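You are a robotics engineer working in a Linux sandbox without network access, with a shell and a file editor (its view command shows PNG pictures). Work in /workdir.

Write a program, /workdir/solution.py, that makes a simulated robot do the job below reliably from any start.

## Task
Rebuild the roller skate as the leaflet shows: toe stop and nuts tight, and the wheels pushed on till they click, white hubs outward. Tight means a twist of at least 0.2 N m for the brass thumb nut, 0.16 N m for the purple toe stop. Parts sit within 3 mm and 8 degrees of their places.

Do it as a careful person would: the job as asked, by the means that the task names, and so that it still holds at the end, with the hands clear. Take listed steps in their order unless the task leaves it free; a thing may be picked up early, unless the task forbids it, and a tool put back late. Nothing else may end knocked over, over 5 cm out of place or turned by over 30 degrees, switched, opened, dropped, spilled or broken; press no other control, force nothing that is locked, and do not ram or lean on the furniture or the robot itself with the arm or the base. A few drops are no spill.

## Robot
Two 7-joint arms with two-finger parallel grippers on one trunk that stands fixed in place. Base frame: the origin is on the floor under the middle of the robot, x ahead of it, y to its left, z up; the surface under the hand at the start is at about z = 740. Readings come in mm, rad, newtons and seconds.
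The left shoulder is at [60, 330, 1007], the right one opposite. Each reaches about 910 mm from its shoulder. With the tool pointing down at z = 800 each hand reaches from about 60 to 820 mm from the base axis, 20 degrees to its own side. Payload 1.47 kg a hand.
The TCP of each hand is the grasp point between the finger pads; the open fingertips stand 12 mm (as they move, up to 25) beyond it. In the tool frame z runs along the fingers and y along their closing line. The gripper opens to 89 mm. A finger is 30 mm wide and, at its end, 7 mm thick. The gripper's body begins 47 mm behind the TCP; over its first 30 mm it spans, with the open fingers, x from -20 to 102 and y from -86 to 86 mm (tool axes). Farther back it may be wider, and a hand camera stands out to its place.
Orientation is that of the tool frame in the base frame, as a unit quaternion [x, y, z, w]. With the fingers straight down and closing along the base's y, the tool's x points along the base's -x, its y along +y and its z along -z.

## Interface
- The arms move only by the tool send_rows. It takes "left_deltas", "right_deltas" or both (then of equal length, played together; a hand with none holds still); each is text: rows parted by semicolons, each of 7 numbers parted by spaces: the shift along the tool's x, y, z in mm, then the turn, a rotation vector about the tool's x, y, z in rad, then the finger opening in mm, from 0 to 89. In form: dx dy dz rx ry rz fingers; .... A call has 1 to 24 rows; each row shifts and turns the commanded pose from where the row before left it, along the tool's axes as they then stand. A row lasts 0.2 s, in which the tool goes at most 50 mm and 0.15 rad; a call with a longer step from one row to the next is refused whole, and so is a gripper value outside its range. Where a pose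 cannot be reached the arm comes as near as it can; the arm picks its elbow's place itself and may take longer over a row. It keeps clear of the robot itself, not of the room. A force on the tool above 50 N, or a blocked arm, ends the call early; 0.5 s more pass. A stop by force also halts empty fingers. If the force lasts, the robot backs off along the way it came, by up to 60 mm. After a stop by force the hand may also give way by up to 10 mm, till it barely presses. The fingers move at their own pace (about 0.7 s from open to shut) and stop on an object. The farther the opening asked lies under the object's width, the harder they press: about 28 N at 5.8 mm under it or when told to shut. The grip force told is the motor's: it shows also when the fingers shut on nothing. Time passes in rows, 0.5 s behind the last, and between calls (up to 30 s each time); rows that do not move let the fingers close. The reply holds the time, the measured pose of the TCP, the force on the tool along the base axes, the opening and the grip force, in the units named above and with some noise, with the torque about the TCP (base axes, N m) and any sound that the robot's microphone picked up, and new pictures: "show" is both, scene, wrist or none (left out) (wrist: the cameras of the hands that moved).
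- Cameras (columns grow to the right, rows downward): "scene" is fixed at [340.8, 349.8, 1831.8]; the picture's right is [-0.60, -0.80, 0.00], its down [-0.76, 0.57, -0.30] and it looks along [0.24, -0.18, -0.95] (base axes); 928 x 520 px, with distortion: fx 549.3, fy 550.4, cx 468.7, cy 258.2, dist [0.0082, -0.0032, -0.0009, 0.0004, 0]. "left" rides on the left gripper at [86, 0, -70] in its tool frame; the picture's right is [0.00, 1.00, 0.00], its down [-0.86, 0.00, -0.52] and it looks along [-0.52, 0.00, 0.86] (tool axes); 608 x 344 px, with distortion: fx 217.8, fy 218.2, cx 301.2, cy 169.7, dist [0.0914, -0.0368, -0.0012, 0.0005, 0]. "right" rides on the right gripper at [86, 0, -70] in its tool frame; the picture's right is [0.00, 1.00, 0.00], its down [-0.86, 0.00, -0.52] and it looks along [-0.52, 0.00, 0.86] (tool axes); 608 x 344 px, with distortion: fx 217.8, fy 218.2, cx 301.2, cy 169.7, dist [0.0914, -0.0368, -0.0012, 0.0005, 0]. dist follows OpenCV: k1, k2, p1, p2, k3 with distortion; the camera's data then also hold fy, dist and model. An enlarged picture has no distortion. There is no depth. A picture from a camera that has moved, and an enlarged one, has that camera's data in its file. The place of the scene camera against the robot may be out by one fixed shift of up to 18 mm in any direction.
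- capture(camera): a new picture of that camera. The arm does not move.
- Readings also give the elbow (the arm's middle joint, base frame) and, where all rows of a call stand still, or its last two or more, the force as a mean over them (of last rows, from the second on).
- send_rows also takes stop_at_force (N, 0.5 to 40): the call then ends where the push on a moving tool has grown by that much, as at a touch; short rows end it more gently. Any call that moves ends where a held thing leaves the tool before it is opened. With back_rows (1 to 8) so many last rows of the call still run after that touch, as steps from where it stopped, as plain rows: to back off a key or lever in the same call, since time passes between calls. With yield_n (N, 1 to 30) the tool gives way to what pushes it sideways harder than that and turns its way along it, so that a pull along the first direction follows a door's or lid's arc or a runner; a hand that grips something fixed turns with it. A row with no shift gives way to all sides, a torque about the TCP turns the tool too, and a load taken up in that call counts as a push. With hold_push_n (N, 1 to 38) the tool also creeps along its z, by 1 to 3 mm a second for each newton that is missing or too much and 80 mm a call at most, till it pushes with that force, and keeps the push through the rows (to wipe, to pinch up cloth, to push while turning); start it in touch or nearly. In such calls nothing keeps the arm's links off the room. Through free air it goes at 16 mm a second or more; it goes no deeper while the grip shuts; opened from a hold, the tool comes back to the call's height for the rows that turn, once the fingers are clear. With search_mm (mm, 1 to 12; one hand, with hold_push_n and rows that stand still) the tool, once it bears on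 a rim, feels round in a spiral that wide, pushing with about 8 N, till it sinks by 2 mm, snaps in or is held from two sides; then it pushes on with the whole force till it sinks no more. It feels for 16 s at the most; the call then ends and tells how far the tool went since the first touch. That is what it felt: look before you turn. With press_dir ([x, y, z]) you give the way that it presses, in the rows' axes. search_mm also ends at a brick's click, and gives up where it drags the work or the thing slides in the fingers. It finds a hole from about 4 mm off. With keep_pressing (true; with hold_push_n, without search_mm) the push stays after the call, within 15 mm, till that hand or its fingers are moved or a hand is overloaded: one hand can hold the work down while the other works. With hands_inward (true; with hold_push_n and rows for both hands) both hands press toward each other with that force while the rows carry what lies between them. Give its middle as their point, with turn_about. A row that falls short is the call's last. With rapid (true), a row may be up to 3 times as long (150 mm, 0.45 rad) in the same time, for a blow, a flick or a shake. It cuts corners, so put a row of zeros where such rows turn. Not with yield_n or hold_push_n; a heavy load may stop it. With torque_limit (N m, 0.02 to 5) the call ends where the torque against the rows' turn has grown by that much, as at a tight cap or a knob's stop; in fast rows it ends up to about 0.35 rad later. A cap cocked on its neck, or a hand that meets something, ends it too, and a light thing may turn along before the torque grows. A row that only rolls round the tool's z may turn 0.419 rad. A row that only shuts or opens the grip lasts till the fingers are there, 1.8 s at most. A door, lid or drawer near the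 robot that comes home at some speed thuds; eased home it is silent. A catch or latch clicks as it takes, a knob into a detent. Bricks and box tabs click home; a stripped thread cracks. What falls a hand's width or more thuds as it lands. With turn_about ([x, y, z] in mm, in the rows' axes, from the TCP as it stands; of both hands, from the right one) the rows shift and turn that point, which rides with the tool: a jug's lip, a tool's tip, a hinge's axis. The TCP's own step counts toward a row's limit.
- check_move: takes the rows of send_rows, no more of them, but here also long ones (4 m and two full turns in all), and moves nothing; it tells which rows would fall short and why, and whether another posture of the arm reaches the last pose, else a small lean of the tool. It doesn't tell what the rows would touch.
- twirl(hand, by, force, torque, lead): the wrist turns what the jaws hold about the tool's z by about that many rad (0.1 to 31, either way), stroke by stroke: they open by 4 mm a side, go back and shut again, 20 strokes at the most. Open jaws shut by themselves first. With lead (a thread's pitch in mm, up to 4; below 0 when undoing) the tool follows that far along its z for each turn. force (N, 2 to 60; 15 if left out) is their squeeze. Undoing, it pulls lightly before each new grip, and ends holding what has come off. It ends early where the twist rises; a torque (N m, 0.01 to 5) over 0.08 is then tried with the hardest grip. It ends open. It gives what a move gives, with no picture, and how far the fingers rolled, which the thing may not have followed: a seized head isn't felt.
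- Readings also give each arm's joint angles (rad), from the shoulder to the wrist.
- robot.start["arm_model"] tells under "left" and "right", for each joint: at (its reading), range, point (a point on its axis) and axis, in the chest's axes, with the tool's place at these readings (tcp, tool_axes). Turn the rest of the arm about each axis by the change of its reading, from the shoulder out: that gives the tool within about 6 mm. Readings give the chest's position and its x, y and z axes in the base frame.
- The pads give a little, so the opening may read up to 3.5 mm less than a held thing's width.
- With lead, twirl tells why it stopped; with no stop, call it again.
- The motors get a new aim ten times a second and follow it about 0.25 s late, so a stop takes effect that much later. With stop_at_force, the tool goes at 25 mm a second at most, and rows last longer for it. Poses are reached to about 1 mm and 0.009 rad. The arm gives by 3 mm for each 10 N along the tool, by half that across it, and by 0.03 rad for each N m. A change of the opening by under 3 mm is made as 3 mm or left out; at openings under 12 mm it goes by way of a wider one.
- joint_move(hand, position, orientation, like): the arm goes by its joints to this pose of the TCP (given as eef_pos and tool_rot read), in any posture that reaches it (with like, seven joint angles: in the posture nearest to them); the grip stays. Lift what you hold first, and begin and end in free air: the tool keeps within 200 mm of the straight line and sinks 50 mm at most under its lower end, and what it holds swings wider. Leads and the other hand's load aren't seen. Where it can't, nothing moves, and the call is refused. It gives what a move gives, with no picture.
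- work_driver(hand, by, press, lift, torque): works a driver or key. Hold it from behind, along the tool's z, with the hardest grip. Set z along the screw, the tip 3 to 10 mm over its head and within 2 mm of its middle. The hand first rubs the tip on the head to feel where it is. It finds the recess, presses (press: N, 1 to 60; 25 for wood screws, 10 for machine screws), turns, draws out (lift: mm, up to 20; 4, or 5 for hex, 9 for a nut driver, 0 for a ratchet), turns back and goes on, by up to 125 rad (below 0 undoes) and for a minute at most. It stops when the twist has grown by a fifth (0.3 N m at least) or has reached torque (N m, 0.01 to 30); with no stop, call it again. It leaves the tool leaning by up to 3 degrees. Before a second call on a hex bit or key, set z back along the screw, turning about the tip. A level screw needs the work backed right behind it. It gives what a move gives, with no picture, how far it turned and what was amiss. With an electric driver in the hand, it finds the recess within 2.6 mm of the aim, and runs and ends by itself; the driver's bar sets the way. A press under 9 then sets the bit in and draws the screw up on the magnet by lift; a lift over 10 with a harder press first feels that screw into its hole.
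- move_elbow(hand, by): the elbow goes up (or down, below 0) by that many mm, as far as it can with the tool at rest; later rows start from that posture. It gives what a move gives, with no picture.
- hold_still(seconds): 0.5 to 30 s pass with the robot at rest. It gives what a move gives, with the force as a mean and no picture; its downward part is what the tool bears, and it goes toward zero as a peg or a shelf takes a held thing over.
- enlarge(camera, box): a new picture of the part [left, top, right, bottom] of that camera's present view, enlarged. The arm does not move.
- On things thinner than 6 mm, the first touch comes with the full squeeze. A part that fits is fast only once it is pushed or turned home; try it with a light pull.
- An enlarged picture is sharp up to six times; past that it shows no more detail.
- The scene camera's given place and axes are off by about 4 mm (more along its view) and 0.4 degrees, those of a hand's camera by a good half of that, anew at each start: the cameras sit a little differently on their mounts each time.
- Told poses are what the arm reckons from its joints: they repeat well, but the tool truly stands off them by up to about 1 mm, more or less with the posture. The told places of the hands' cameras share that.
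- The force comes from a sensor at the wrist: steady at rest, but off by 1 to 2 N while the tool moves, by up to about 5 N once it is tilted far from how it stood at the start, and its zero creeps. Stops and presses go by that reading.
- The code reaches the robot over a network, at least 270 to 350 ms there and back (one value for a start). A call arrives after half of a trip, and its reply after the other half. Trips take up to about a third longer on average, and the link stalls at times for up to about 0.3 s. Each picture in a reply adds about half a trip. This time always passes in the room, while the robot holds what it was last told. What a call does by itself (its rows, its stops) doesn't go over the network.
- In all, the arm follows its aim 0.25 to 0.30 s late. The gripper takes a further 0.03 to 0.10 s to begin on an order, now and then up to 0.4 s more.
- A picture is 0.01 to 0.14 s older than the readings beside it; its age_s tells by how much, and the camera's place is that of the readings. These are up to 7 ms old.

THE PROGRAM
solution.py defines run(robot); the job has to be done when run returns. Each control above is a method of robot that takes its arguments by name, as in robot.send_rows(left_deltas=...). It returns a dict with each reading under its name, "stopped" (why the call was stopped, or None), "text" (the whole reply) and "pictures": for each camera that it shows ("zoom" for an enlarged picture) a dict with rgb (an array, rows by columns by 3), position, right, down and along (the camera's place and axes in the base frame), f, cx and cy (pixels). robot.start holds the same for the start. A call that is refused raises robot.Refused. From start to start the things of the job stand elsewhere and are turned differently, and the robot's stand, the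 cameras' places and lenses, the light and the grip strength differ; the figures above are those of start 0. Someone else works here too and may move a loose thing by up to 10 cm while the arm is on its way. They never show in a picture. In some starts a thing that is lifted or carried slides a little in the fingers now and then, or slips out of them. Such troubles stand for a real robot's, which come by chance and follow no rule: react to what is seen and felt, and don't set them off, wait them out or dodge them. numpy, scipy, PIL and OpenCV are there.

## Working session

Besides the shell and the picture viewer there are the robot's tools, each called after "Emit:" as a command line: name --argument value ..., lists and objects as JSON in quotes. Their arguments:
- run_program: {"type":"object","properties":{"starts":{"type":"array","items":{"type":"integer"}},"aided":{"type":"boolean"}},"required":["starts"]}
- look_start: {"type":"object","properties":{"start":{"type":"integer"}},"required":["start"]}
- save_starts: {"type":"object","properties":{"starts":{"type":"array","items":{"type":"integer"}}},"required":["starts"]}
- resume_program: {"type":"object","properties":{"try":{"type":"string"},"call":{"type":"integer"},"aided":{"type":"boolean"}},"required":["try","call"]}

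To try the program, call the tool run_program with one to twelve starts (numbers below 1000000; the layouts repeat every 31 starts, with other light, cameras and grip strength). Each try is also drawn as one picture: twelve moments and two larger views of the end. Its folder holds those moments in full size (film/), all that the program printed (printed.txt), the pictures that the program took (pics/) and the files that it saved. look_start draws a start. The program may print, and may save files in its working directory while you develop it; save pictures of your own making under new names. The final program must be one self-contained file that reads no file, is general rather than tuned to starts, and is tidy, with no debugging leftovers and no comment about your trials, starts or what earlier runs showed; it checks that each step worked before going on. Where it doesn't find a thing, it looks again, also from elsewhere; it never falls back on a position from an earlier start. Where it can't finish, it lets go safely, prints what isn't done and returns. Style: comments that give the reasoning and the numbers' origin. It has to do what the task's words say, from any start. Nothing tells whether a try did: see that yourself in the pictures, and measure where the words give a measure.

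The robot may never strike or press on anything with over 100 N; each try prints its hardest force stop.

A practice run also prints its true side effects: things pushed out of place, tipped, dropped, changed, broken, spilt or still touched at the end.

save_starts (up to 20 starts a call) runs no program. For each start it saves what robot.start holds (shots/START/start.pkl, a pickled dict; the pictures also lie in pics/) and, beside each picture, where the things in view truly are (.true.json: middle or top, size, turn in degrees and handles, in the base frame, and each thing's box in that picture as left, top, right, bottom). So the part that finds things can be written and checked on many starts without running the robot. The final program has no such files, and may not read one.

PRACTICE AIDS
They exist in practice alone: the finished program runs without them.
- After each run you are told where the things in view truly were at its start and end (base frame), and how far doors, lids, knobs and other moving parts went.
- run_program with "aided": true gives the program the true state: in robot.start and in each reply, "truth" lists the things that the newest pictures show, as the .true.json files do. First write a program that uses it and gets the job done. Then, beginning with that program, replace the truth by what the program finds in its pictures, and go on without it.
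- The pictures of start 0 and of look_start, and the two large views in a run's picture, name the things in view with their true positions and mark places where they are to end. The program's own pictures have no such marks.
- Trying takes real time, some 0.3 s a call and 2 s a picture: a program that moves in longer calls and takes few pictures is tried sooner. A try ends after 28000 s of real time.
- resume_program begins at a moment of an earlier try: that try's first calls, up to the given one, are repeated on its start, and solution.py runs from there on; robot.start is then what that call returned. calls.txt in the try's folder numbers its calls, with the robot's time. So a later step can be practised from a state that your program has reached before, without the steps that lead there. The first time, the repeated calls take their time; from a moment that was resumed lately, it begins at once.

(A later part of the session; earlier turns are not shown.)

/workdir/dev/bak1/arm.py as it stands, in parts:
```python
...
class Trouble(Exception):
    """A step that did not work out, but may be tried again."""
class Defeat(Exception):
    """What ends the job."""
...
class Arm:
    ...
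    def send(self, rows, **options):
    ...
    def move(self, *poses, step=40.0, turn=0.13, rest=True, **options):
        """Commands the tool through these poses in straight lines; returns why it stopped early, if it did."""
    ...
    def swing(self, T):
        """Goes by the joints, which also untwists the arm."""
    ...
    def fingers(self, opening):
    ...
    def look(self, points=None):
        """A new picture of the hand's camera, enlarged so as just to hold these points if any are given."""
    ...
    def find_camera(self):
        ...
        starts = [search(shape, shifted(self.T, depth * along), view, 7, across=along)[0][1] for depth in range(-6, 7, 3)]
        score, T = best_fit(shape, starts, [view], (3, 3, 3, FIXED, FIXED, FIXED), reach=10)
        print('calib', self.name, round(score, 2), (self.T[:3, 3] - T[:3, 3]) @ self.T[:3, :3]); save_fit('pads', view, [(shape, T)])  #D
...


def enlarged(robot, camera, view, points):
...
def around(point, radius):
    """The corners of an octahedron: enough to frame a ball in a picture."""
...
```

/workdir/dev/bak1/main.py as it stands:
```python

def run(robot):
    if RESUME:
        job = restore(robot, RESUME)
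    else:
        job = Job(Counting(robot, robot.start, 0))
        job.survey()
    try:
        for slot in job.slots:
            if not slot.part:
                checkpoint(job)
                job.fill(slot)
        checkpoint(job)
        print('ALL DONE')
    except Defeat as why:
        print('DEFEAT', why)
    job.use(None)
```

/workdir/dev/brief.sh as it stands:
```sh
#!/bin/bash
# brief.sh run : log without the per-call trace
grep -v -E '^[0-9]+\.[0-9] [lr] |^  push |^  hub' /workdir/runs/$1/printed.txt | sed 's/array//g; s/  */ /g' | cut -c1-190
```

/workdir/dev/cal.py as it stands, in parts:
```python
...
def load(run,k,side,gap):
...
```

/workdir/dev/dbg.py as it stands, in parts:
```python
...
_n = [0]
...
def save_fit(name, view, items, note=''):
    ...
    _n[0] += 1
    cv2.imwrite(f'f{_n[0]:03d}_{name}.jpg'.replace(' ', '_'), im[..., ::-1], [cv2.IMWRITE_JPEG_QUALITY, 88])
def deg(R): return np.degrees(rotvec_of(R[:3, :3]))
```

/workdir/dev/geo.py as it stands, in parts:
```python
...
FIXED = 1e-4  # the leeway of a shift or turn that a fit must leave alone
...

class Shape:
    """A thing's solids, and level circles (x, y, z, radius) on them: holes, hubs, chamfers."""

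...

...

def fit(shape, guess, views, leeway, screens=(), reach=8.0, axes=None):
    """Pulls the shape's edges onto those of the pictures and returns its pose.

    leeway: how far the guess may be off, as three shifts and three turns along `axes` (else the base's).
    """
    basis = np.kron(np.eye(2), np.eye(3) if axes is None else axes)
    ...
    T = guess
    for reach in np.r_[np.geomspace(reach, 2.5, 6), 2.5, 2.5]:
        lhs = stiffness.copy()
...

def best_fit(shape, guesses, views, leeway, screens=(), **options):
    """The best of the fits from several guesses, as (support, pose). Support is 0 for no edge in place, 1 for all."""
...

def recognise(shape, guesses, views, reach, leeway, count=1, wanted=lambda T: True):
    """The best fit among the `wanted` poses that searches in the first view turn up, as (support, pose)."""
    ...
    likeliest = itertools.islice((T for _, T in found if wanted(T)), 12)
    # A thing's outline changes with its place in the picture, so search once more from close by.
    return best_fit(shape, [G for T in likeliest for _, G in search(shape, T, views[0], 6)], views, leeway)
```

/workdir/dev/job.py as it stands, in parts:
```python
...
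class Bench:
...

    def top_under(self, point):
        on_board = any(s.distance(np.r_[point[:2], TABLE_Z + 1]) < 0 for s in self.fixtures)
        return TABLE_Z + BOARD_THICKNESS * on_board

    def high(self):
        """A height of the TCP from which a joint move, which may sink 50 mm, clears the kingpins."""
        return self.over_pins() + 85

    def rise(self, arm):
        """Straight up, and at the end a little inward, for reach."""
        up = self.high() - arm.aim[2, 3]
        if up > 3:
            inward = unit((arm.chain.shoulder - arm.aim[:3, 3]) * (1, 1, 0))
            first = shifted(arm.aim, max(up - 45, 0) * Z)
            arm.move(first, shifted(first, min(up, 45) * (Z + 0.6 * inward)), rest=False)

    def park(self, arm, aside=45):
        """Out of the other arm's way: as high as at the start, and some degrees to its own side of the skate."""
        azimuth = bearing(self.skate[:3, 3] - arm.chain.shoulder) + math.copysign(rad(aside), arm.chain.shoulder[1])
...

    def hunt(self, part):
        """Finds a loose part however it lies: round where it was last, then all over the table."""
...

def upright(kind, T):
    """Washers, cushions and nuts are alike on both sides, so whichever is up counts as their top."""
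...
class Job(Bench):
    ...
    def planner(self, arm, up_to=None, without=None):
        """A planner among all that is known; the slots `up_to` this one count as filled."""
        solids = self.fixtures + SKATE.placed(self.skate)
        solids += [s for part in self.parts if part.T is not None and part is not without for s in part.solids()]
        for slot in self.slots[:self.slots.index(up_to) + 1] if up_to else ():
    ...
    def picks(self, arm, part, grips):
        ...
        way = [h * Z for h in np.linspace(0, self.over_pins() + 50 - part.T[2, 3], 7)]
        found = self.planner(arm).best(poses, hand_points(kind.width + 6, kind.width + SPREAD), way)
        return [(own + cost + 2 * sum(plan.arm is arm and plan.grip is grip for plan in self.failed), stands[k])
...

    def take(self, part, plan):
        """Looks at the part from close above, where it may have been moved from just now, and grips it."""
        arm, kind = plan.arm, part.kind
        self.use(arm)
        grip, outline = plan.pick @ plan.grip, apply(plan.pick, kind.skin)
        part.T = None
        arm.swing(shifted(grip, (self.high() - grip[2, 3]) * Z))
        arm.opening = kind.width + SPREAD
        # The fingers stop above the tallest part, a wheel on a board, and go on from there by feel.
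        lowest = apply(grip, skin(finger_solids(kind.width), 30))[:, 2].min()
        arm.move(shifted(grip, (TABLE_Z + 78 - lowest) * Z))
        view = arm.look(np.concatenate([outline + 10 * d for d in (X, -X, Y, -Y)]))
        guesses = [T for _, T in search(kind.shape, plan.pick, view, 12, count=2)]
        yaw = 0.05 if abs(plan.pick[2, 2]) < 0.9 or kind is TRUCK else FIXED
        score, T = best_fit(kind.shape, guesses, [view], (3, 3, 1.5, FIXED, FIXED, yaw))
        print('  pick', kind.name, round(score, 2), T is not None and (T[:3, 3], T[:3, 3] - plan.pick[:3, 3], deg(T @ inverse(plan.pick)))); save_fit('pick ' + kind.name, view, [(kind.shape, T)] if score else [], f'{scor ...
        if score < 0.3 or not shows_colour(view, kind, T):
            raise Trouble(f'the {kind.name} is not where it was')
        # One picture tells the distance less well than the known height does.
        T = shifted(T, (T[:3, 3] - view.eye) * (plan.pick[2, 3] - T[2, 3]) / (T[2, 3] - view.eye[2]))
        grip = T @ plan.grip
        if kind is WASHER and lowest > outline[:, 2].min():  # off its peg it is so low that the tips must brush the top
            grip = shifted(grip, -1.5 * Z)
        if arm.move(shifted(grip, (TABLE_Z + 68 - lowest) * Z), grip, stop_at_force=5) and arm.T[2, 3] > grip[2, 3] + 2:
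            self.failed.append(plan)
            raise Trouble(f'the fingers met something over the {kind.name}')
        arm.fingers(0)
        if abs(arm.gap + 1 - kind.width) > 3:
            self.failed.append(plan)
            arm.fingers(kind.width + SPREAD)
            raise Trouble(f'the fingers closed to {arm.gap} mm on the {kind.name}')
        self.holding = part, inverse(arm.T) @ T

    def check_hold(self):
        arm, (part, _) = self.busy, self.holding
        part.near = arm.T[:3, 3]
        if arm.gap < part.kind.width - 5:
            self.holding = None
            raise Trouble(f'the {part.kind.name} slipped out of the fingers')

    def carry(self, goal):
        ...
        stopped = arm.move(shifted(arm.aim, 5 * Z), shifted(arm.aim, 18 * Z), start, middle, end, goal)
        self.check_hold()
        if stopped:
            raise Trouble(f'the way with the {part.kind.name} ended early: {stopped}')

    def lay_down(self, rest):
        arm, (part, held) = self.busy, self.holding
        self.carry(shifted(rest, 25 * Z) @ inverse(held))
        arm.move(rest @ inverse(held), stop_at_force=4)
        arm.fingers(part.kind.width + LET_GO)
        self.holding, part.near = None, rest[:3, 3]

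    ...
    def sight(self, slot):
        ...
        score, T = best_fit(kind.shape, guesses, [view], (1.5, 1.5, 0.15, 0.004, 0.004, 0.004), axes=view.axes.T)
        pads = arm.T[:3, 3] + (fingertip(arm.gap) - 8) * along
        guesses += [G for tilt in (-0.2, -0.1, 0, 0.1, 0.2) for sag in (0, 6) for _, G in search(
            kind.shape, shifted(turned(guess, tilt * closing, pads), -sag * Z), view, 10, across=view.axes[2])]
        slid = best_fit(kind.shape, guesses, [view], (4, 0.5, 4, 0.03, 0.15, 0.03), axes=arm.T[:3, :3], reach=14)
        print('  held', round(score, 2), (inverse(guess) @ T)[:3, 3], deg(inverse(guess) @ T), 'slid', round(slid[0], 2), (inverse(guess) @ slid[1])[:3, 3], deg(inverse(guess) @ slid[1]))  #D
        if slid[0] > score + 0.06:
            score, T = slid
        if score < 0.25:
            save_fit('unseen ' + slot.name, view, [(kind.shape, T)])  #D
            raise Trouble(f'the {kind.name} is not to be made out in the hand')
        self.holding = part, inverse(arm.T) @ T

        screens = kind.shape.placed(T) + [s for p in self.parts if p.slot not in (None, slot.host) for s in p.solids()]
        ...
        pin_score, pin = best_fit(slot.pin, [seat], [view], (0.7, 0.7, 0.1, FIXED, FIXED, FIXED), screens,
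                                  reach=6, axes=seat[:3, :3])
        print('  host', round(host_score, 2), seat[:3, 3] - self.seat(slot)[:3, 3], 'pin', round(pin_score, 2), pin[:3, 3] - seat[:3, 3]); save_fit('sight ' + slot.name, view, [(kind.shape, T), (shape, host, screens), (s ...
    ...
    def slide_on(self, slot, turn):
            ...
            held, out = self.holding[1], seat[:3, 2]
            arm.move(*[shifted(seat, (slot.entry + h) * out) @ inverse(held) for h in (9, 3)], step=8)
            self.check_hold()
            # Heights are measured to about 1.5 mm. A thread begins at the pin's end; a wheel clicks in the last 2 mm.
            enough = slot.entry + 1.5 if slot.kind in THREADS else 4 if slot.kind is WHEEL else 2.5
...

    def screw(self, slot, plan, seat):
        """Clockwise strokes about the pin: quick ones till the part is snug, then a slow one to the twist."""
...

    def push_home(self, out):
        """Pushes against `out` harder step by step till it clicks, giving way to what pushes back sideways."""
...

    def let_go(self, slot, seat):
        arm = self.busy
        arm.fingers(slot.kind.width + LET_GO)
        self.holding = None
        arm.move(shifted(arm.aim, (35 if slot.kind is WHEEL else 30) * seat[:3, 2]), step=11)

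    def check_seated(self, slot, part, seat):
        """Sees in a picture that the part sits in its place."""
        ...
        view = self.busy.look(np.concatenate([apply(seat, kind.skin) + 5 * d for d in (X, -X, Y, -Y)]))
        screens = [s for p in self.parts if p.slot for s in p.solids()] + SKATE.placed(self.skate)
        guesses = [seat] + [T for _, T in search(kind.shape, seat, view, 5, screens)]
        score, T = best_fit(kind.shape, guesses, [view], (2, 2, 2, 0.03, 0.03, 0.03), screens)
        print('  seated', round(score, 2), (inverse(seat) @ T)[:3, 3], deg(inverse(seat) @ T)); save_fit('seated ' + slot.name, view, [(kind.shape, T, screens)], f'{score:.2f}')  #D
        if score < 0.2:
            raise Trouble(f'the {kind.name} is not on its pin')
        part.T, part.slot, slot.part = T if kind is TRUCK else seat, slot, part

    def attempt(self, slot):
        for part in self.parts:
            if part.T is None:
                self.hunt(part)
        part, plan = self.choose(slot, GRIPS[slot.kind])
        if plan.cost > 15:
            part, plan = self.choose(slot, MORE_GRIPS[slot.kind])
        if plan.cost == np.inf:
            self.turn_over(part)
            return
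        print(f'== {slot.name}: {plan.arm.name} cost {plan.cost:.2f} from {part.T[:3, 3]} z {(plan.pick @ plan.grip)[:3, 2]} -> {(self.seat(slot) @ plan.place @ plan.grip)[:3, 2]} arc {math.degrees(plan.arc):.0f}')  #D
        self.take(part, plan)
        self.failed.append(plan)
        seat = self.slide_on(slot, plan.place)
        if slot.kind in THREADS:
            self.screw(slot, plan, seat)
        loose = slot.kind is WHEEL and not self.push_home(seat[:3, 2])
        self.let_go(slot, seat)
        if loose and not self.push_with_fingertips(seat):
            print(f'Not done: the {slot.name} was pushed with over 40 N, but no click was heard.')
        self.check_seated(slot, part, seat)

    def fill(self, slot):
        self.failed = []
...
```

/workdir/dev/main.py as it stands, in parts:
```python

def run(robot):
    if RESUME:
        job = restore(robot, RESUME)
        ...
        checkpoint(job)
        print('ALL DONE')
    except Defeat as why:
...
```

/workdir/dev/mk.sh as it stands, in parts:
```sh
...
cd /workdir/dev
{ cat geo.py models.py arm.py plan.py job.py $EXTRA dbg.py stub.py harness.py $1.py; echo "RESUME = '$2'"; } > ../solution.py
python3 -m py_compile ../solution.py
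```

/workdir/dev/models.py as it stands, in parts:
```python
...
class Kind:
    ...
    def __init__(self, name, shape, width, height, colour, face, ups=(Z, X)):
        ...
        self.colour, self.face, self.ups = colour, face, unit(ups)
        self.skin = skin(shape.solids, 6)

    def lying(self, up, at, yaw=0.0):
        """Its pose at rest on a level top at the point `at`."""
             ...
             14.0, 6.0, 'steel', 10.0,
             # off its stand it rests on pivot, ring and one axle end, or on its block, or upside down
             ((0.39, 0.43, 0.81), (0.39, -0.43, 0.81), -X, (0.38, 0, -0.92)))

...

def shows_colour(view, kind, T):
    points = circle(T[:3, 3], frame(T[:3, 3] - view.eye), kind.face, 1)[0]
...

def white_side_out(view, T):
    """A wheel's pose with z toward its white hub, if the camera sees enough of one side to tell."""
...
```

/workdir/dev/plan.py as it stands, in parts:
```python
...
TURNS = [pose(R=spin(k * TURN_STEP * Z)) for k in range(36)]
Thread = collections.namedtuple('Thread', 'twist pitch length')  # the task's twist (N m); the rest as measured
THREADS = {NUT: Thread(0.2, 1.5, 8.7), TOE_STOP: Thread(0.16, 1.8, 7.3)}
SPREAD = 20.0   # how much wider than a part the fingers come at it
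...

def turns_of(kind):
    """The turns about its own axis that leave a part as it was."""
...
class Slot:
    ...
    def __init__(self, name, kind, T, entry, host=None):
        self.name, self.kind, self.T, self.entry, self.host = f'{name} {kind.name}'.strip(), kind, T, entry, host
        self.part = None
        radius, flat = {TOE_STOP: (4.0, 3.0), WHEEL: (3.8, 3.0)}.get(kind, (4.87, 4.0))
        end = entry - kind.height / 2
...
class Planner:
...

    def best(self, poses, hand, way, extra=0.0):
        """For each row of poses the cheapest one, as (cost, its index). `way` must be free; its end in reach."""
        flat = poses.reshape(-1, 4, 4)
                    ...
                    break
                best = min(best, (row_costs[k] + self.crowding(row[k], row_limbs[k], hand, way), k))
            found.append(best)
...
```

```bash
cd /workdir/dev; cat > t20.py <<'E'
exec(open('t19.py').read().split('depth=')[0])
arm=job.arms[0]; s=job.slots[5]; P=job.planner(arm,s)
for depth in (7,12,16):
 for end in (0,1):
  for lean,roll in ((0,-20),(0,-30),(10,-20),(20,-20),(20,-30)):
    g=tube_grips([lean],[roll],depth)[end][1]; T=job.seat(s)@g
    loc,need=hand_points(20,25); pts=apply(T,loc)
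    d=np.array([so.distance(pts)/need for so in P.solids]); k,i=np.unravel_index(d.argmin(),d.shape)
    print(depth,end,lean,roll,round(d.min(),2),'solid',P.solids[k].T[:3,3],P.solids[k].half,'hand pt',loc[i],need[i].round(1))
E
python3 t20.py
```

```text
7 0 0 -20 0.93 solid [760.8 109.7 930. ] [14.58 14.58  3.  ] hand pt [ 15.   -20.    24.89] 1.0
7 0 0 -30 0.15 solid [760.8 109.7 930. ] [14.58 14.58  3.  ] hand pt [ 15.   -26.5   12.89] 1.0
7 0 10 -20 0.5 solid [760.8 109.7 930. ] [14.58 14.58  3.  ] hand pt [ 15.   -20.    24.89] 1.0
7 0 20 -20 1.02 solid [760.8 109.7 930. ] [14.58 14.58  3.  ] hand pt [ 15.   -20.    24.89] 1.0
7 0 20 -30 1.25 solid [760.8 109.7 930. ] [14.58 14.58  3.  ] hand pt [ 15.   -20.    24.89] 1.0
7 1 0 -20 0.93 solid [760.8 109.7 930. ] [14.58 14.58  3.  ] hand pt [15.   20.   24.89] 1.0
7 1 0 -30 0.15 solid [760.8 109.7 930. ] [14.58 14.58  3.  ] hand pt [15.   26.5  12.89] 1.0
7 1 10 -20 0.5 solid [760.8 109.7 930. ] [14.58 14.58  3.  ] hand pt [15.   20.   24.89] 1.0
7 1 20 -20 1.02 solid [760.8 109.7 930. ] [14.58 14.58  3.  ] hand pt [15.   20.   24.89] 1.0
7 1 20 -30 1.25 solid [760.8 109.7 930. ] [14.58 14.58  3.  ] hand pt [15.   20.   24.89] 1.0
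12 0 0 -20 0.65 solid [760.8 109.7 930. ] [14.58 14.58  3.  ] hand pt [ 15.   -26.5   12.89] 1.0
12 0 0 -30 0.65 solid [760.8 109.7 930. ] [14.58 14.58  3.  ] hand pt [ 15.   -26.5   12.89] 1.0
12 0 10 -20 2.63 solid [760.8 109.7 930. ] [14.58 14.58  3.  ] hand pt [ 15.   -20.    24.89] 1.0
12 0 20 -20 2.42 solid [760.8 109.7 930. ] [14.58 14.58  3.  ] hand pt [ 15.   -20.    24.89] 1.0
12 0 20 -30 3.1 solid [784.8 109.7 942. ] [ 6.9  6.9 35.5] hand pt [15.   10.   18.66] 1.0
12 1 0 -20 0.65 solid [760.8 109.7 930. ] [14.58 14.58  3.  ] hand pt [15.   26.5  12.89] 1.0
12 1 0 -30 0.65 solid [760.8 109.7 930. ] [14.58 14.58  3.  ] hand pt [15.   26.5  12.89] 1.0
12 1 10 -20 2.63 solid [760.8 109.7 930. ] [14.58 14.58  3.  ] hand pt [15.   20.   24.89] 1.0
12 1 20 -20 2.42 solid [760.8 109.7 930. ] [14.58 14.58  3.  ] hand pt [15.   20.   24.89] 1.0
12 1 20 -30 3.1 solid [784.8 109.7 942. ] [ 6.9  6.9 35.5] hand pt [ 15.   -10.    18.66] 1.0
16 0 0 -20 1.96 solid [760.8 109.7 930. ] [14.58 14.58  3.  ] hand pt [ 15.   -26.5   12.89] 1.0
16 0 0 -30 2.58 solid [760.8 109.7 930. ] [14.58 14.58  3.  ] hand pt [ 15.   -20.     5.89] 1.2
16 0 10 -20 2.98 solid [784.8 109.7 942. ] [ 6.9  6.9 35.5] hand pt [  3.   -10.     5.99] 1.2
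16 0 20 -20 3.08 solid [784.8 109.7 942. ] [ 6.9  6.9 35.5] hand pt [ 3.   10.    5.99] 1.2
16 0 20 -30 3.08 solid [784.8 109.7 942. ] [ 6.9  6.9 35.5] hand pt [ 3.   10.    5.99] 1.2
16 1 0 -20 1.96 solid [760.8 109.7 930. ] [14.58 14.58  3.  ] hand pt [15.   26.5  12.89] 1.0
16 1 0 -30 2.58 solid [760.8 109.7 930. ] [14.58 14.58  3.  ] hand pt [15.   20.    5.89] 1.2
16 1 10 -20 2.98 solid [784.8 109.7 942. ] [ 6.9  6.9 35.5] hand pt [ 3.   10.    5.99] 1.2
16 1 20 -20 3.08 solid [784.8 109.7 942. ] [ 6.9  6.9 35.5] hand pt [  3.   -10.     5.99] 1.2
16 1 20 -30 3.08 solid [784.8 109.7 942. ] [ 6.9  6.9 35.5] hand pt [  3.   -10.     5.99] 1.2
```

```bash
cd /workdir/dev; python3 - <<'E'
def sub(f,a,b,n=1):
    s=open(f).read(); assert s.count(a)>=1,(f,a); open(f,'w').write(s.replace(a,b) if n==0 else s.replace(a,b,n))
sub('plan.py','''def turns_of(kind):''','''def drawn_back(kind, T):
    """The shift that frees open fingers at T. One of them may lie under a truck's tube; else they just rise."""
    return -20 * T[:3, 2] * (kind is TRUCK)


def turns_of(kind):''')
sub('plan.py','''    def best(self, poses, hand, way, extra=0.0):
        """For each row of poses the cheapest one, as (cost, its index). `way` must be free; its end in reach."""''','''    def best(self, kind, poses, hand, way, extra=0.0):
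        """For each row of poses the cheapest one, as (cost, its index). `way` must be free; its end in reach."""''')
sub('plan.py','''                best = min(best, (row_costs[k] + self.crowding(row[k], row_limbs[k], hand, way), k))''','''                shifts = [np.zeros(3)] * (kind is TRUCK) + [drawn_back(kind, row[k]) + shift for shift in way]
                best = min(best, (row_costs[k] + self.crowding(row[k], row_limbs[k], hand, shifts), k))''')
sub('job.py','.best(poses,','.best(kind, poses,',0)
E
sed -i 's/^depth=/depth=/' t19.py; python3 t19.py 16 0 | grep -A7 -E "^(rear truck|front truck|pick)$"; python3 t19.py 16 1 | grep -A7 -E "^(front truck|pick)$"; python3 t6.py 0 19 | grep truck
```

```text
rear truck
 -20    -    -  1.2  1.7    -    -    -    -    -    -    - |    -    -  1.7    -    -    -    -    -    -    -    -
 -10    -  2.6  1.1  2.5    -    -    -    -    -    -    - |    -  2.4  1.1    -    -    -    -    -    -    -    -
   0    -  2.2  1.1    -    -    -    -    -    -    -    - |    -  2.1  0.8  2.1    -    -    -    -    -    -    -
  10  1.6  1.0  1.7    -    -    -    -    -    -    -    - |  2.2  1.1  0.8  1.1    -    -    -    -    -    -    -
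  20  1.6  1.5    -    -    -    -    -    -    -    -    - |  1.9  1.2  0.8  1.0    -    -    -    -    -    -    -
  30  2.2    -    -    -    -    -    -    -    -    -    - |  2.4  1.2  0.9  1.4    -    -    -    -    -    -    -
  40    -    -    -    -    -    -    -    -    -    -    - |  2.1  1.2  1.6    -    -    -    -    -    -    -    -
front truck
 -20    -    -    -    -    -  2.4  1.6    -    -    -    - |    -    -    -    -  2.7  1.7  1.6    -    -    -    -
 -10    -    -    -    -    -  1.8  1.1    -    -    -    - |    -    -    -    -    -  1.7  1.1    -    -    -    -
   0    -    -    -    -    -  1.6  1.3  1.1    -    -    - |    -    -    -    -    -  2.0  1.4  1.2    -    -    -
  10    -    -    -    -  2.6  1.7  1.5  0.6  0.9  2.2  1.6 |    -    -    -    -    -    -  1.8  0.7  0.9  1.9    -
  20    -    -    -    -  2.1  1.6  1.0  0.6  0.9  2.2  1.9 |    -    -    -    -    -    -  1.6  0.8  1.0  2.1    -
  30    -    -    -  4.2  3.2  1.5  1.1  0.8  1.0  1.9    - |    -    -    -    -    -    -    -  1.1  1.1  2.3    -
  40    -    -    -    -  1.9  1.6  1.3  1.0  1.1  2.9    - |    -    -    -    -    -    -    -  2.1  1.3  2.2    -
--
pick
 -20    -  3.8  1.3  1.1  1.4  1.7  2.2    -    -    -    - |    -  3.5  1.5  2.0  1.6  1.8  2.1  2.6    -    -    -
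 -10    -  2.4  2.1  1.0  1.2  1.6  2.0    -    -    -    - |    -  1.7  1.7  1.5  1.3  1.6  2.0  3.1    -    -    -
   0  2.9  2.3  2.5  1.5  1.5  1.9  2.3  3.5    -    -    - |    -  2.5  2.8  1.4  1.5  1.9  2.4    -    -    -    -
  10  1.0  0.9  1.4  1.5  1.4  2.2  2.4  2.4    -    -    - |    -  2.8  1.7  0.9  1.3  2.2  2.8    -    -    -    -
  20  1.2  1.1  1.5  1.5  1.7  2.0  1.9  2.2    -    -    - |    -    -  2.7  1.0  1.6  2.0    -    -    -    -    -
  30    -    -    -    -    -  1.7  1.9  2.2  3.3    -    - |    -    -  3.7    -    -  1.8    -    -    -    -    -
  40    -    -    -    -  2.6  2.4  2.4  2.5  3.1  5.6    - |    -    -    -    -  1.7  2.3    -    -    -    -    -
front truck
 -20    -    -    -    -    -    -  3.7    -    -    -    - |    -    -    -    -    -    -    -    -    -    -    -
 -10    -    -    -    -    -    -    -    -    -    -    - |    -    -    -    -    -    -    -    -    -    -    -
   0    -    -    -    -    -    -    -    -    -    -    - |    -    -    -    -    -    -    -  1.6    -    -    -
  10    -    -    -    -    -    -    -    -    -  2.4  4.3 |    -    -    -    -    -    -  2.3  0.7  0.7  1.2  2.5
  20    -    -    -    -    -    -    -    -    -    -    - |    -    -    -    -    -  3.6  1.2  0.7  0.9  1.8  1.5
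  30    -    -    -    -    -    -    -    -    -    -    - |    -    -    -    -    -  1.9  1.2  0.8  1.2  2.1  1.0
  40    -    -    -    -    -    -    -    -    -    -    - |    -    -    -    -  2.6  1.7  1.3  1.1  1.5  2.1  1.0
--
pick
 -20    -  4.8  1.5  1.1  1.4  1.9    -    -    -    -    - |    -  3.6  2.1  1.4  1.4  1.8  2.7    -    -    -    -
 -10    -  2.0  2.1  1.0  1.2  1.7    -    -    -    -    - |    -  1.7  2.0  1.2  1.3  1.7    -    -    -    -    -
   0  2.9  2.2  2.7  1.3  1.5  2.0    -    -    -    -    - |  2.9  2.3  2.7  1.2  1.5  2.0    -    -    -    -    -
  10  1.0  0.9  1.9  1.0  1.3  2.2  3.7    -    -    -    - |    -  1.8  1.5  0.9  1.3  2.4    -    -    -    -    -
  20  1.2  1.2  2.1  1.0  1.6  2.0  2.4    -    -    -    - |    -  3.1  1.3  0.9  1.6  2.6    -    -    -    -    -
  30    -    -  1.9    -    -  1.7  2.2    -    -    -    - |    -    -  1.7    -    -    -    -    -    -    -    -
  40    -    -    -    -  1.7  1.8  2.2    -    -    -    - |    -    -    -    -  2.7    -    -    -    -    -    -
0 rear truck                 l  3.12 from [ 637. -219.] z[ 0.47 -0.34 -0.81] xaz -100 -> z[ 0.47 -0.34 -0.81] xaz -100 arc 0 0.5s
0 front truck                l  3.03 from [567. 515.] z[-0.18  0.34 -0.93] xaz 88 -> z[ 0.16 -0.34 -0.93] xaz -94 arc 0 0.3s
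19 rear truck                 r  1.72 from [705. -61.] z[ 0.36 -0.12 -0.93] xaz 48 -> z[ 0.36 -0.1  -0.93] xaz 50 arc 0 0.8s
19 front truck                r  3.09 from [ 217. -623.] z[-0.38 -0.01 -0.93] xaz -112 -> z[ 0.36 -0.1  -0.93] xaz 50 arc 0 0.4s
```

```bash
cd /workdir/dev; python3 - <<'E'
def sub(f,a,b,n=1):
    s=open(f).read(); assert s.count(a)>=1,(f,a); open(f,'w').write(s.replace(a,b) if n==0 else s.replace(a,b,n))
def between(f,a,b,new):
    s=open(f).read(); i=s.index(a); j=s.index(b,i); open(f,'w').write(s[:i]+new+s[j:])

between('geo.py','def recognise(','    # A thing','''def recognise(shape, guesses, views, reach, leeway, count=1, wanted=lambda T: True, across=Z, **options):
    """The best fit among the `wanted` poses that searches in the first view turn up, as (support, pose)."""
    found = [f for G in guesses for f in search(shape, G, views[0], reach, across=across, count=count)]
    likeliest = itertools.islice((T for _, T in sorted(found, key=lambda f: -f[0]) if wanted(T)), 12)
''')
sub('geo.py',"    return best_fit(shape, [G for T in likeliest for _, G in search(shape, T, views[0], 6)], views, leeway)",
"    guesses = [G for T in likeliest for _, G in search(shape, T, views[0], 6, across=across)]\n    return best_fit(shape, guesses, views, leeway, **options)")
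sub('geo.py',"def best_fit(shape, guesses, views, leeway, screens=(), **options):","def best_fit(shape, guesses, views, leeway, screens=(), **options):")
sub('geo.py',"def fit(shape, guess, views, leeway, screens=(), reach=8.0, axes=None):","def fit(shape, guess, views, leeway, screens=(), pull=8.0, axes=None):")
sub('geo.py',"    leeway: how far the guess may be off, as three shifts and three turns along `axes` (else the base's).","    leeway: how far the guess may be off, as three shifts and three turns along `axes` (else the base's).\n    pull: from how many pixels away an edge draws at first.")
sub('geo.py',"np.geomspace(reach, 2.5, 6)","np.geomspace(pull, 2.5, 6)")
sub('arm.py',"reach=10)","pull=10)")

sub('models.py',"        self.skin = skin(shape.solids, 6)\n","        self.skin = skin(shape.solids, 6)\n        self.middle = self.skin.mean(0)\n")
sub('models.py','''             # off its stand it rests on pivot, ring and one axle end, or on its block, or upside down
             ((0.39, 0.43, 0.81),''','''             # upright on its stand; off that it rests on pivot, ring and one axle end, on its block, or upside down
             (Z, (0.39, 0.43, 0.81),''')
between('models.py','def shows_colour','def white_side_out','''def in_sight(view, kind, T, screens):
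    """Whether the picture has the part's colour at T, in a place that the solids `screens` leave open."""
    points = circle(T[:3, 3], frame(T[:3, 3] - view.eye), kind.face, 4)[0]
    shown = has_colour(colours_at(view, points), kind.colour)
    return shown.mean() > 0.3 and not covered(view.eye, points, screens)


''')
sub('geo.py','''class Shape:''','''def covered(eye, points, screens):
    """Whether the solids hide most of these points."""
    return np.any([s.hides(eye, points) for s in screens], 0).mean() > 0.5


class Shape:''')

sub('plan.py',"""Thread = collections.namedtuple('Thread', 'twist pitch length')  # the task's twist (N m); the rest as measured
THREADS = {NUT: Thread(0.2, 1.5, 8.7), TOE_STOP: Thread(0.16, 1.8, 7.3)}""","""# The twist (N m) is the task's. Pitch, length and the twist's growth once snug (N m a radian) are measured.
Thread = collections.namedtuple('Thread', 'twist pitch length stiffness')
THREADS = {NUT: Thread(0.2, 1.5, 8.7, 0.4), TOE_STOP: Thread(0.16, 1.8, 7.3, 2.0)}""")

f='job.py'
between(f,'    def top_under','    def high','''    def top_under(self, point):
        on_board = any(s.distance(np.r_[point[:2], TABLE_Z + 1]) < 0 for s in self.fixtures)
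        return TABLE_Z + BOARD_THICKNESS * on_board

    def assembly(self):
        """The solids of the skate and of the parts on it."""
        return SKATE.placed(self.skate) + [s for part in self.parts if part.slot for s in part.solids()]

''')
between(f,'    def rise','    def park','''    def rise(self, arm):
        """Straight up, and at the end a little inward, for reach."""
        inward = unit((arm.chain.shoulder - arm.aim[:3, 3]) * (1, 1, 0))
        for slanted in (45, 400):  # slanted all the way if the arm is stretched already
            up = self.high() - arm.aim[2, 3]
            first = shifted(arm.aim, max(up - slanted, 0) * Z)
            if up < 3 or not arm.move(first, shifted(first, min(up, slanted) * (Z + 0.6 * inward)), rest=False):
                return

''')
between(f,'    def hunt','def upright','''    def hunt(self, part, pins=()):
        """Finds a loose part however it lies, on the table, the skate's plate or one of the given pins' seats."""
        part.T, level = None, TABLE_Z + BOARD_THICKNESS
        # A look covers 300 mm and more, so that these overlap and see behind the skate for each other.
        points = [np.r_[apply(self.skate, (x, y, 0))[:2], level] for x in (-170, 30) for y in range(-450, 451, 180)]
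        points += [np.r_[part.near[:2], level], self.skate[:3, 3], *pins]
        score, T = 0.0, None
        for point in sorted(points, key=lambda p: np.linalg.norm((p - part.near) * (1, 1, 0.5))):
            score, T = max((score, T), self.pick_out(part.kind, point), key=lambda found: found[0])
            if score > 0.55:  # a board's edges and pegs can imitate a part up to about 0.5
                break
        if score < 0.38:
            raise Defeat(f'a {part.kind.name} is not to be found')
        part.T, part.near = T, T[:3, 3]

    def pick_out(self, kind, point):
        """The likeliest stray part of this kind round the point as (support, pose), from one wide and two enlarged looks."""
        arm, screens = self.overlook(point), self.assembly()
        view = arm.look(around(point, 150))
        others = [p.T[:3, 3] for p in self.parts if p.T is not None]

        def stray(T):
            return all(np.linalg.norm((T[:3, 3] - p) * (1, 1, 0.3)) > 15 for p in others) and in_sight(view, kind, T, screens)
        score, T = recognise(kind.shape, kind.lies(point), [view], 220, (3, 3, 3, 0.1, 0.1, 0.1), 6, stray)
        print('  stray', kind.name, point, round(score, 2), T is not None and (T[:3, 3], T[:3, 2])); save_fit('stray ' + kind.name, view, [(kind.shape, T)] if score else [], f'{score:.2f}')  #D
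        if score < 0.3:
            return 0.0, None

        # How it lies shows only when enlarged. Most likely it rests on a top whose height is known.
        middle = apply(T, kind.middle)
        along = (middle - view.eye) / (middle[2] - view.eye[2])
        top = self.top_under(middle) if point[2] < TABLE_Z + 50 else point[2]
        lies = [(L, apply(L, kind.middle)) for L in kind.lies(top * Z)]
        lies = [shifted(L, view.eye + (at[2] - view.eye[2]) * along - at) for L, at in lies]
        outline = around(middle, 20 + np.linalg.norm(kind.skin - kind.middle, axis=1).max())
        views = [arm.look(outline)]
        level = (3, 3, 0.5) + (0.1 if kind is TRUCK else 0.01,) * 2 + (0.1,)
        _, T = recognise(kind.shape, lies, views, 12, level, 3, stray)
        if T is None:
            return 0.0, None

        # Step aside where the skate is not in the way: along a level hole, to see a wheel's hub, and rather inward.
        over, inward = np.r_[middle[:2], view.eye[2]], unit((arm.chain.shoulder - middle) * (1, 1, 0))
        aside = max((turn[:3, 0] for turn in TURNS), key=lambda d: abs(d @ T[:3, 2]) + 0.5 * d @ inward
                    - 2 * covered(over + 150 * d, middle + 0.5 * (outline - middle), screens))
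        arm.move(shifted(arm.aim, over + 150 * aside - view.eye))
        views.append(arm.look(outline))
        score, T = recognise(kind.shape, lies, views, 12, level, 3, stray, screens=screens)
        free = best_fit(kind.shape, [shifted(T, h * along) for h in range(0, 31, 5)], views, (3, 3, 5, 0.2, 0.2, 0.2),
                        screens, pull=12)
        print('  two looks', round(score, 2), T[:3, 3], T[:3, 2], 'free', round(free[0], 2), free[1][:3, 3], free[1][:3, 2]); [save_fit('stray2 ' + kind.name, v, [(kind.shape, T)], f'{score:.2f}') for v in views]  #D
        if free[0] > score + 0.08:  # it leans on something, or stands on a peg
            score, T = free
        return score, white_side_out(views[1], T) if kind is WHEEL else upright(kind, T)


''')
between(f,'    def take(','    def check_hold','''    def take(self, part, plan):
        """Looks at the part from close above, where it may have been moved from just now, and grips it."""
        arm, kind = plan.arm, part.kind
        outline, tips = apply(plan.pick, kind.skin), skin(finger_solids(kind.width), 30)

        def way_in(grip, room):
            """From where the fingertips are `room` over the part and over the tallest one, a wheel on a board."""
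            back = shifted(grip, drawn_back(kind, grip))
            up = max(TABLE_Z + 68, outline[:, 2].max()) + room - apply(back, tips)[:, 2].min()
            return shifted(back, max(up, 0) * Z), back, grip
        self.use(arm)
        part.T, above = None, way_in(plan.pick @ plan.grip, 10)[0]
        arm.swing(shifted(above, (self.high() - above[2, 3]) * Z))
        arm.opening = kind.width + SPREAD
        arm.move(above)
        view = arm.look(np.concatenate([outline + 10 * d for d in (X, -X, Y, -Y)]))
        guesses = [T for _, T in search(kind.shape, plan.pick, view, 12, count=2)]
        yaw = 0.05 if abs(plan.pick[2, 2]) < 0.9 or kind is TRUCK else FIXED
        score, T = best_fit(kind.shape, guesses, [view], (3, 3, 1.5, FIXED, FIXED, yaw))
        print('  pick', kind.name, round(score, 2), T is not None and (T[:3, 3], T[:3, 3] - plan.pick[:3, 3], deg(T @ inverse(plan.pick)))); save_fit('pick ' + kind.name, view, [(kind.shape, T)] if score else [], f'{score:.2f}')  #D
        if score < 0.35:
            raise Trouble(f'the {kind.name} is not where it was')
        # One picture tells the distance less well than the known height does.
        T = shifted(T, (T[:3, 3] - view.eye) * (plan.pick[2, 3] - T[2, 3]) / (T[2, 3] - view.eye[2]))
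        grip = T @ plan.grip
        if kind is WASHER and apply(grip, tips)[:, 2].min() > outline[:, 2].min():
            grip = shifted(grip, -1.5 * Z)  # off its peg it is so low that the tips must brush the top
        self.failed.append(plan)
        if arm.move(*way_in(grip, 0), stop_at_force=5) and np.linalg.norm(arm.T[:3, 3] - grip[:3, 3]) > 2.5:
            raise Trouble(f'the fingers met something over the {kind.name}')
        arm.fingers(0)
        if abs(arm.gap + 1 - kind.width) > 3:
            gap = arm.gap
            self.release(kind, SPREAD)
            raise Trouble(f'the fingers closed to {gap} mm on the {kind.name}')
        self.holding = part, inverse(arm.T) @ T

    def release(self, kind, room=LET_GO):
        arm, self.holding = self.busy, None
        arm.fingers(kind.width + room)
        if kind is TRUCK:
            arm.move(shifted(arm.aim, drawn_back(kind, arm.aim)), step=11)

''')
sub(f,'''        self.check_hold()
        if stopped:
            raise Trouble(f'the way with''','''        self.check_hold()
        if stopped == OUT_OF_REACH:  # the arm has wound itself up on the way, and a joint move unwinds it
            self.rise(arm)
            arm.swing(shifted(end, max(self.high() - end[2, 3], 0) * Z))
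            stopped = arm.move(goal)
            self.check_hold()
        if stopped:
            raise Trouble(f'the way with''')
sub(f,'''        arm.fingers(part.kind.width + LET_GO)
        self.holding, part.near = None, rest[:3, 3]''','''        self.release(part.kind)
        part.near = rest[:3, 3]''')
between(f,'        pads = arm.T[:3, 3]','        if score < 0.25','''        pads = arm.T[:3, 3] + (fingertip(arm.gap) - 8) * along
        guesses = [shifted(turned(guess, tilt * closing, pads), -sag * Z)
                   for tilt in np.arange(-0.4, 0.41, 0.1) for sag in (0, 6)]
        roll = 0.15 if kind is TRUCK else 0.03
        if kind is TRUCK:  # its tube can roll as well
            guesses = [turned(G, a * G[:3, 1], apply(G, (AXLE_X, 0, AXLE_Z))) for G in guesses for a in (-0.25, 0, 0.25)]
        slid = recognise(kind.shape, guesses, [view], 10, (4, 0.5, 4, roll, 0.15, roll), across=view.axes[2],
                         axes=arm.T[:3, :3], pull=14)
        print('  held', round(score, 2), (inverse(guess) @ T)[:3, 3], deg(inverse(guess) @ T), 'slid', round(slid[0], 2), (inverse(guess) @ slid[1])[:3, 3], deg(inverse(guess) @ slid[1]))  #D
        if slid[0] > score + 0.08:
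            score, T = slid
''')
sub(f,"reach=6, axes","pull=6, axes")
sub(f,'''            arm.move(*[shifted(seat, (slot.entry + h) * out) @ inverse(held) for h in (9, 3)], step=8)
            self.check_hold()
''','''            stopped = arm.move(*[shifted(seat, (slot.entry + h) * out) @ inverse(held) for h in (9, 3)], step=8)
            self.check_hold()
            if stopped:
                break
''')
between(f,'    def screw(','    def push_home','''    def twist(self, axis, readings):
        """The torque that the hand bears about an upright line. One reading has 0.02 N m of noise."""
        arm, found = self.busy, []
        for _ in range(readings):
            arm.send([np.zeros(6)])
            found.append(arm.torque[2] + np.cross(arm.T[:3, 3] - axis, arm.force)[2] / 1000)
        print('    twist', np.array(found).round(3).tolist())  #D
        return np.mean(found)

    def screw(self, slot, plan, seat):
        """Clockwise strokes about the pin: quick ones till the part is snug, then small steps to the twist."""
        arm, kind, axis, grip = plan.arm, slot.kind, seat[:3, 3], inverse(self.holding[1])
        tight, pitch, height, stiffness = THREADS[kind]

        def turn(first, last, step, press, **options):
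            angles = np.linspace(first, last, math.ceil(abs(last - first) / step) + 1)[1:]
            # The hand follows the thread down, but keeps the fingertips off what lies under the part.
            heights = np.maximum(height - pitch * np.maximum(angles - first, 0) / (2 * math.pi), 1.2) - press
            return arm.move(*[shifted(turned(seat, -a * Z, axis), h * Z) @ grip for a, h in zip(angles, heights)],
                            turn=step + 0.01, **options)

        snug, unloaded = False, 0.0
        for k in range(math.ceil((height / pitch + 3) * 2 * math.pi / plan.arc) + 4):
            if snug:
                # The robot's own torque stop springs back, so the last bit is read at rest, step by step.
                angle, felt, aim = 0.0, 0.0, tight + 0.09
                while felt < aim and angle < plan.arc - 0.02:
                    step = min(max((aim - felt) / stiffness, 0.02), 0.2, plan.arc - angle)
                    turn(angle, angle + step, 0.1, 0.5)
                    angle, felt = angle + step, self.twist(axis, 2) - unloaded
                    print('   step', round(angle, 3), round(felt, 3), arm.force)  #D
                felt = self.twist(axis, 3)
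                arm.fingers(kind.width + LET_GO)
                felt -= self.twist(axis, 3)  # the sensor's zero depends on the pose, so it is read in the same one
                print('  tightened', round(felt, 3), round(angle, 2))  #D
                if felt > tight + 0.04:
                    return True
                snug = felt > 0.08
            else:
                snug = bool(turn(0, plan.arc, 0.13 if height > pitch else 0.08, 1.0, torque_limit=0.14))
                from_middle = (inverse(seat) @ arm.T @ inverse(grip))[:3, :3] @ spin(plan.arc / 2 * Z)
                angle = plan.arc / 2 - rotvec_of(from_middle)[2]
                print('  stroke', k, round(height, 2), snug, round(math.degrees(angle)), (inverse(seat) @ arm.T @ inverse(grip))[:3, 3], 'F', arm.force, arm.gap)  #D
                arm.fingers(kind.width + LET_GO)
            height, grip = height - pitch * angle / (2 * math.pi), plan.grip
            turn(angle + 0.01, 0, 0.28, 0, rapid=True)
            if snug:
                unloaded = self.twist(axis, 3)
            arm.fingers(0)
            self.check_hold()
        return False

''')
between(f,'    def let_go(','    def check_seated','''    def let_go(self, slot, seat):
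        self.release(slot.kind)
        self.busy.move(shifted(self.busy.aim, (35 if slot.kind is WHEEL else 30) * seat[:3, 2]), step=11)

''')
sub(f,"        screens = [s for p in self.parts if p.slot for s in p.solids()] + SKATE.placed(self.skate)\n","        screens = self.assembly()\n")
sub(f,"        if score < 0.2:\n","        if score < 0.28 and not slot.fast:\n")
sub(f,"        solids = self.fixtures + SKATE.placed(self.skate)\n","        solids = self.fixtures + SKATE.placed(self.skate)\n")
between(f,'    def attempt(','    def fill(','''    def attempt(self, slot):
        for part in self.parts:
            if part.T is None:
                self.hunt(part, [apply(self.seat(slot), (0, 0, -slot.kind.height / 2))] * (slot.host is None))
        part, plan = self.choose(slot, GRIPS[slot.kind])
        if plan.cost > 20:
            part, plan = self.choose(slot, MORE_GRIPS[slot.kind])
        if plan.cost == np.inf:
            self.turn_over(part)
            return
        print(f'== {slot.name}: {plan.arm.name} cost {plan.cost:.2f} from {part.T[:3, 3]} z {(plan.pick @ plan.grip)[:3, 2]} -> {(self.seat(slot) @ plan.place @ plan.grip)[:3, 2]} arc {math.degrees(plan.arc):.0f}')  #D
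        self.take(part, plan)
        seat = self.slide_on(slot, plan.place)
        if slot.kind in THREADS:
            slot.fast = self.screw(slot, plan, seat)
        elif slot.kind is WHEEL:
            slot.fast = self.push_home(seat[:3, 2])
        self.let_go(slot, seat)
        if slot.kind is WHEEL and not slot.fast:
            slot.fast = self.push_with_fingertips(seat)
        self.check_seated(slot, part, seat)

''')
sub('plan.py',"        self.part = None\n","        self.part, self.fast = None, False  # fast: felt to be tight, or heard to click\n")
# only grips that failed by themselves are marked down
sub(f,"""        self.failed.append(plan)
        if arm.move(*way_in""","""        self.failed.append(plan)  # should it come to another attempt, that prefers another grip
        if arm.move(*way_in""")
sub('dbg.py',"    cv2.imwrite(f'f{_n[0]:03d}","    pickle.dump((view.rgb, view.eye, view.axes, view.f, view.centre, view.dist, [(s.T, s.half, s.is_round) for s in view.screens], [it[1] for it in items]), open(f'v{_n[0]:03d}_{name}.pkl'.replace(' ', '_'), 'wb'))\n    cv2.imwrite(f'f{_n[0]:03d}")
sub('main.py',"        print('ALL DONE')","        print('ALL DONE', [s.name for s in job.slots if (s.kind in THREADS or s.kind is WHEEL) and not s.fast])")
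E
grep -n "shows_colour\|reach=" *.py | grep -v "^t\|^e\|old\|lib0\|meas"; cat > e11.py <<'E'

def run(robot):
    job = restore(robot, RESUME)
    todo = [s for s in job.slots if not s.part][:COUNT]
    try:
        for slot in todo:
            checkpoint(job)
            job.fill(slot)
        checkpoint(job)
    except Defeat as why:
        print('DEFEAT', why)
    job.use(None)
E
sed -i 's/echo "RESUME = .*; }/echo "RESUME = '"'"'$2'"'"'"; echo "COUNT = ${3:-99}"; }/' mk.sh; cat mk.sh; ./brief.sh 022_start4 | grep -E "CHECK|==|trying"; ./brief.sh 022_start2 | grep -E "CHECK|==|trying"; df -h /workdir | tail -1
```

```text
cal.py:13:        sh=make(p); return np.mean([support(sh,fit(sh,T,[v],lee,sc,reach=4),[v],sc) for v,T,sc in cases])
#!/bin/bash
# mk.sh main [resume-file]
cd /workdir/dev
{ cat geo.py models.py arm.py plan.py job.py $EXTRA dbg.py stub.py harness.py $1.py; echo "RESUME = '$2'"; echo "COUNT = ${3:-99}"; } > ../solution.py
python3 -m py_compile ../solution.py
CHECKPOINT 26
== toe stop: right cost 5.90 from [646.23 23.8 754.8 ] z [ 0. 0.65 -0.76] -> [-0.22 0.6 -0.77] arc 150
CHECKPOINT 81
== lower rear steel washer: left cost 1.17 from [671.61 415.77 761.09] z [ 0.5 0.03 -0.87] -> [ 0.47 -0.17 -0.87] arc 0
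CHECKPOINT 98
== lower front steel washer: left cost 1.26 from [709.03 255.07 761.09] z [ 0.5 -0.06 -0.87] -> [ 0.47 -0.17 -0.87] arc 0
CHECKPOINT 113
== rear orange cushion: left cost 1.50 from [696.55 308.63 756.59] z [ 0.48 -0.15 -0.87] -> [ 0.47 -0.17 -0.87] arc 0
CHECKPOINT 128
== front orange cushion: right cost 1.83 from [ 692.72 -146.47 756.84] z [ 0.44 0.24 -0.87] -> [ 0.38 0.32 -0.87] arc 0
CHECKPOINT 144
== rear truck: left cost 2.46 from [ 572.6 -266.43 778.04] z [ 0.28 -0.51 -0.81] -> [ 0.3 -0.5 -0.81] arc 0
CHECKPOINT 161
== front truck: left cost 2.94 from [554.71 401.9 777.79] z [-0.17 -0.04 -0.98] -> [ 0.17 0. -0.99] arc 0
front truck: the truck slipped out of the fingers; trying again
== front truck: left cost 3.26 from [561.95 374.68 760.56] z [ 0.02 0.41 -0.91] -> [ 0.34 0. -0.94] arc 0
front truck: the truck slipped out of the fingers; trying again
== front truck: left cost 3.07 from [560.92 334.53 760.53] z [ 0.03 -0.41 -0.91] -> [ 0.34 0. -0.94] arc 0
CHECKPOINT 201
== rear blue cushion: left cost 1.95 from [684.08 362.2 756.09] z [ 0.64 0.03 -0.77] -> [ 0.63 0.11 -0.77] arc 0
CHECKPOINT 216
== front blue cushion: right cost 0.96 from [ 691.31 -201.46 756.34] z [ 0.64 0.1 -0.77] -> [ 0.63 0.11 -0.77] arc 0
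CHECKPOINT 231
== upper rear steel washer: left cost 1.36 from [694.13 -91.49 761.34] z [ 0.43 -0.26 -0.87] -> [ 0.49 -0.08 -0.87] arc 0
CHECKPOINT 249
== upper front steel washer: right cost 0.99 from [ 689.89 -256.44 761.34] z [ 0.64 0.1 -0.77] -> [ 0.6 0.22 -0.77] arc 0
CHECKPOINT 266
== rear brass thumb nut: left cost 4.07 from [658.46 472.26 756.09] z [ 0.63 0.15 -0.77] -> [ 0.41 0.49 -0.77] arc 130
CHECKPOINT 351
== front brass thumb nut: right cost 4.57 from [ 688.41 -314.42 756.34] z [ 0.77 -0.02 -0.64] -> [-0.14 0.75 -0.64] arc 120
CHECKPOINT 450
== rear left wheel: left cost 4.02 from [607.44 228.33 780.59] z [ 0.13 -0.56 -0.82] -> [ 0.51 -0.58 -0.64] arc 0
CHECKPOINT 478
== rear right wheel: right cost 3.04 from [589.24 -85.8 780.84] z [ 0.17 0.22 -0.96] -> [ 0.62 0.22 -0.75] arc 0
CHECKPOINT 503
== front right wheel: right cost 2.73 from [ 587.5 -153.78 780.84] z [ 0.17 0.22 -0.96] -> [ 0.61 0.22 -0.76] arc 0
CHECKPOINT 523
== front left wheel: left cost 2.62 from [592.02 294.56 780.59] z [ 0.22 -0.18 -0.96] -> [ 0.62 -0.23 -0.75] arc 0
front left wheel: the wheel is not where it was; trying again
== front left wheel: left cost 3.09 from [596.13 280.34 777.17] z [ 0.06 -0.22 -0.97] -> [ 0.62 -0.23 -0.75] arc 0
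CHECKPOINT 556
CHECKPOINT 26
== toe stop: left cost 3.58 from [605.35 21.84 755.28] z [ 0.5 0.59 -0.64] -> [ 0.13 0.76 -0.64] arc 200
CHECKPOINT 90
== lower rear steel washer: left cost 1.20 from [719.14 528.13 761.28] z [ 0.49 0.12 -0.87] -> [ 0.47 -0.17 -0.87] arc 0
CHECKPOINT 106
== lower front steel washer: right cost 1.18 from [ 784.11 -299.05 761.46] z [ 0.5 0. -0.87] -> [ 0.38 0.32 -0.87] arc 0
CHECKPOINT 123
== rear orange cushion: left cost 1.40 from [726.18 418.35 756.78] z [ 0.46 0.2 -0.87] -> [ 0.47 -0.17 -0.87] arc 0
CHECKPOINT 140
== front orange cushion: right cost 1.71 from [ 763.92 -190.91 756.96] z [ 0.49 -0.08 -0.87] -> [ 0.49 0.09 -0.87] arc 0
CHECKPOINT 156
== rear truck: left cost 2.62 from [601.55 533.61 777.98] z [ 0.33 -0.48 -0.81] -> [ 0.3 -0.5 -0.81] arc 0
CHECKPOINT 173
== front truck: right cost 3.35 from [ 671.48 -333.29 778.16] z [ 0.09 -0.49 -0.87] -> [ 0. 0.5 -0.87] arc 0
front truck: the truck slipped out of the fingers; trying again
== front truck: right cost 2.42 from [ 673.04 -331.75 770.48] z [ 0.08 -0.08 -0.99] -> [ 0.16 0.34 -0.92] arc 0
front truck: the truck does not go onto its pin; trying again
/dev/vda        252G  2.0G   80G   3% /
```

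```bash
cd /workdir/dev; cat >> harness.py <<'E'
def find_checkpoint(robot):
    import glob
    if robot.start['time'] < 1: return ''
    best = []
    for f in glob.glob('/workdir/runs/*/ck*.pkl'):
        n = int(f.split('ck')[-1][:-4])
        try: lines = open(os.path.dirname(f) + '/calls.txt').read().splitlines()
        except OSError: continue
        t = [float(l.split()[1]) for l in lines if l.split()[0] == str(n)]
        if t and abs(t[0] - robot.start['time']) < 1:
            st = pickle.load(open(f, 'rb'))
            best.append((sum(np.linalg.norm(a[0][:3, 3] - robot.start[s + '_eef_pos']) for a, s in zip(st['arms'], ('left', 'right'))) + abs(t[0] - robot.start['time']), f))
    print('resuming', min(best))
    return min(best)[1]
E
sed -i 's/    if RESUME:/    RESUME = find_checkpoint(robot)\n    if RESUME:/' main.py; sed -i 's/restore(robot, RESUME)/restore(robot, find_checkpoint(robot))/' e11.py; ./mk.sh e11 "" 2
```

```text
(no output)
```

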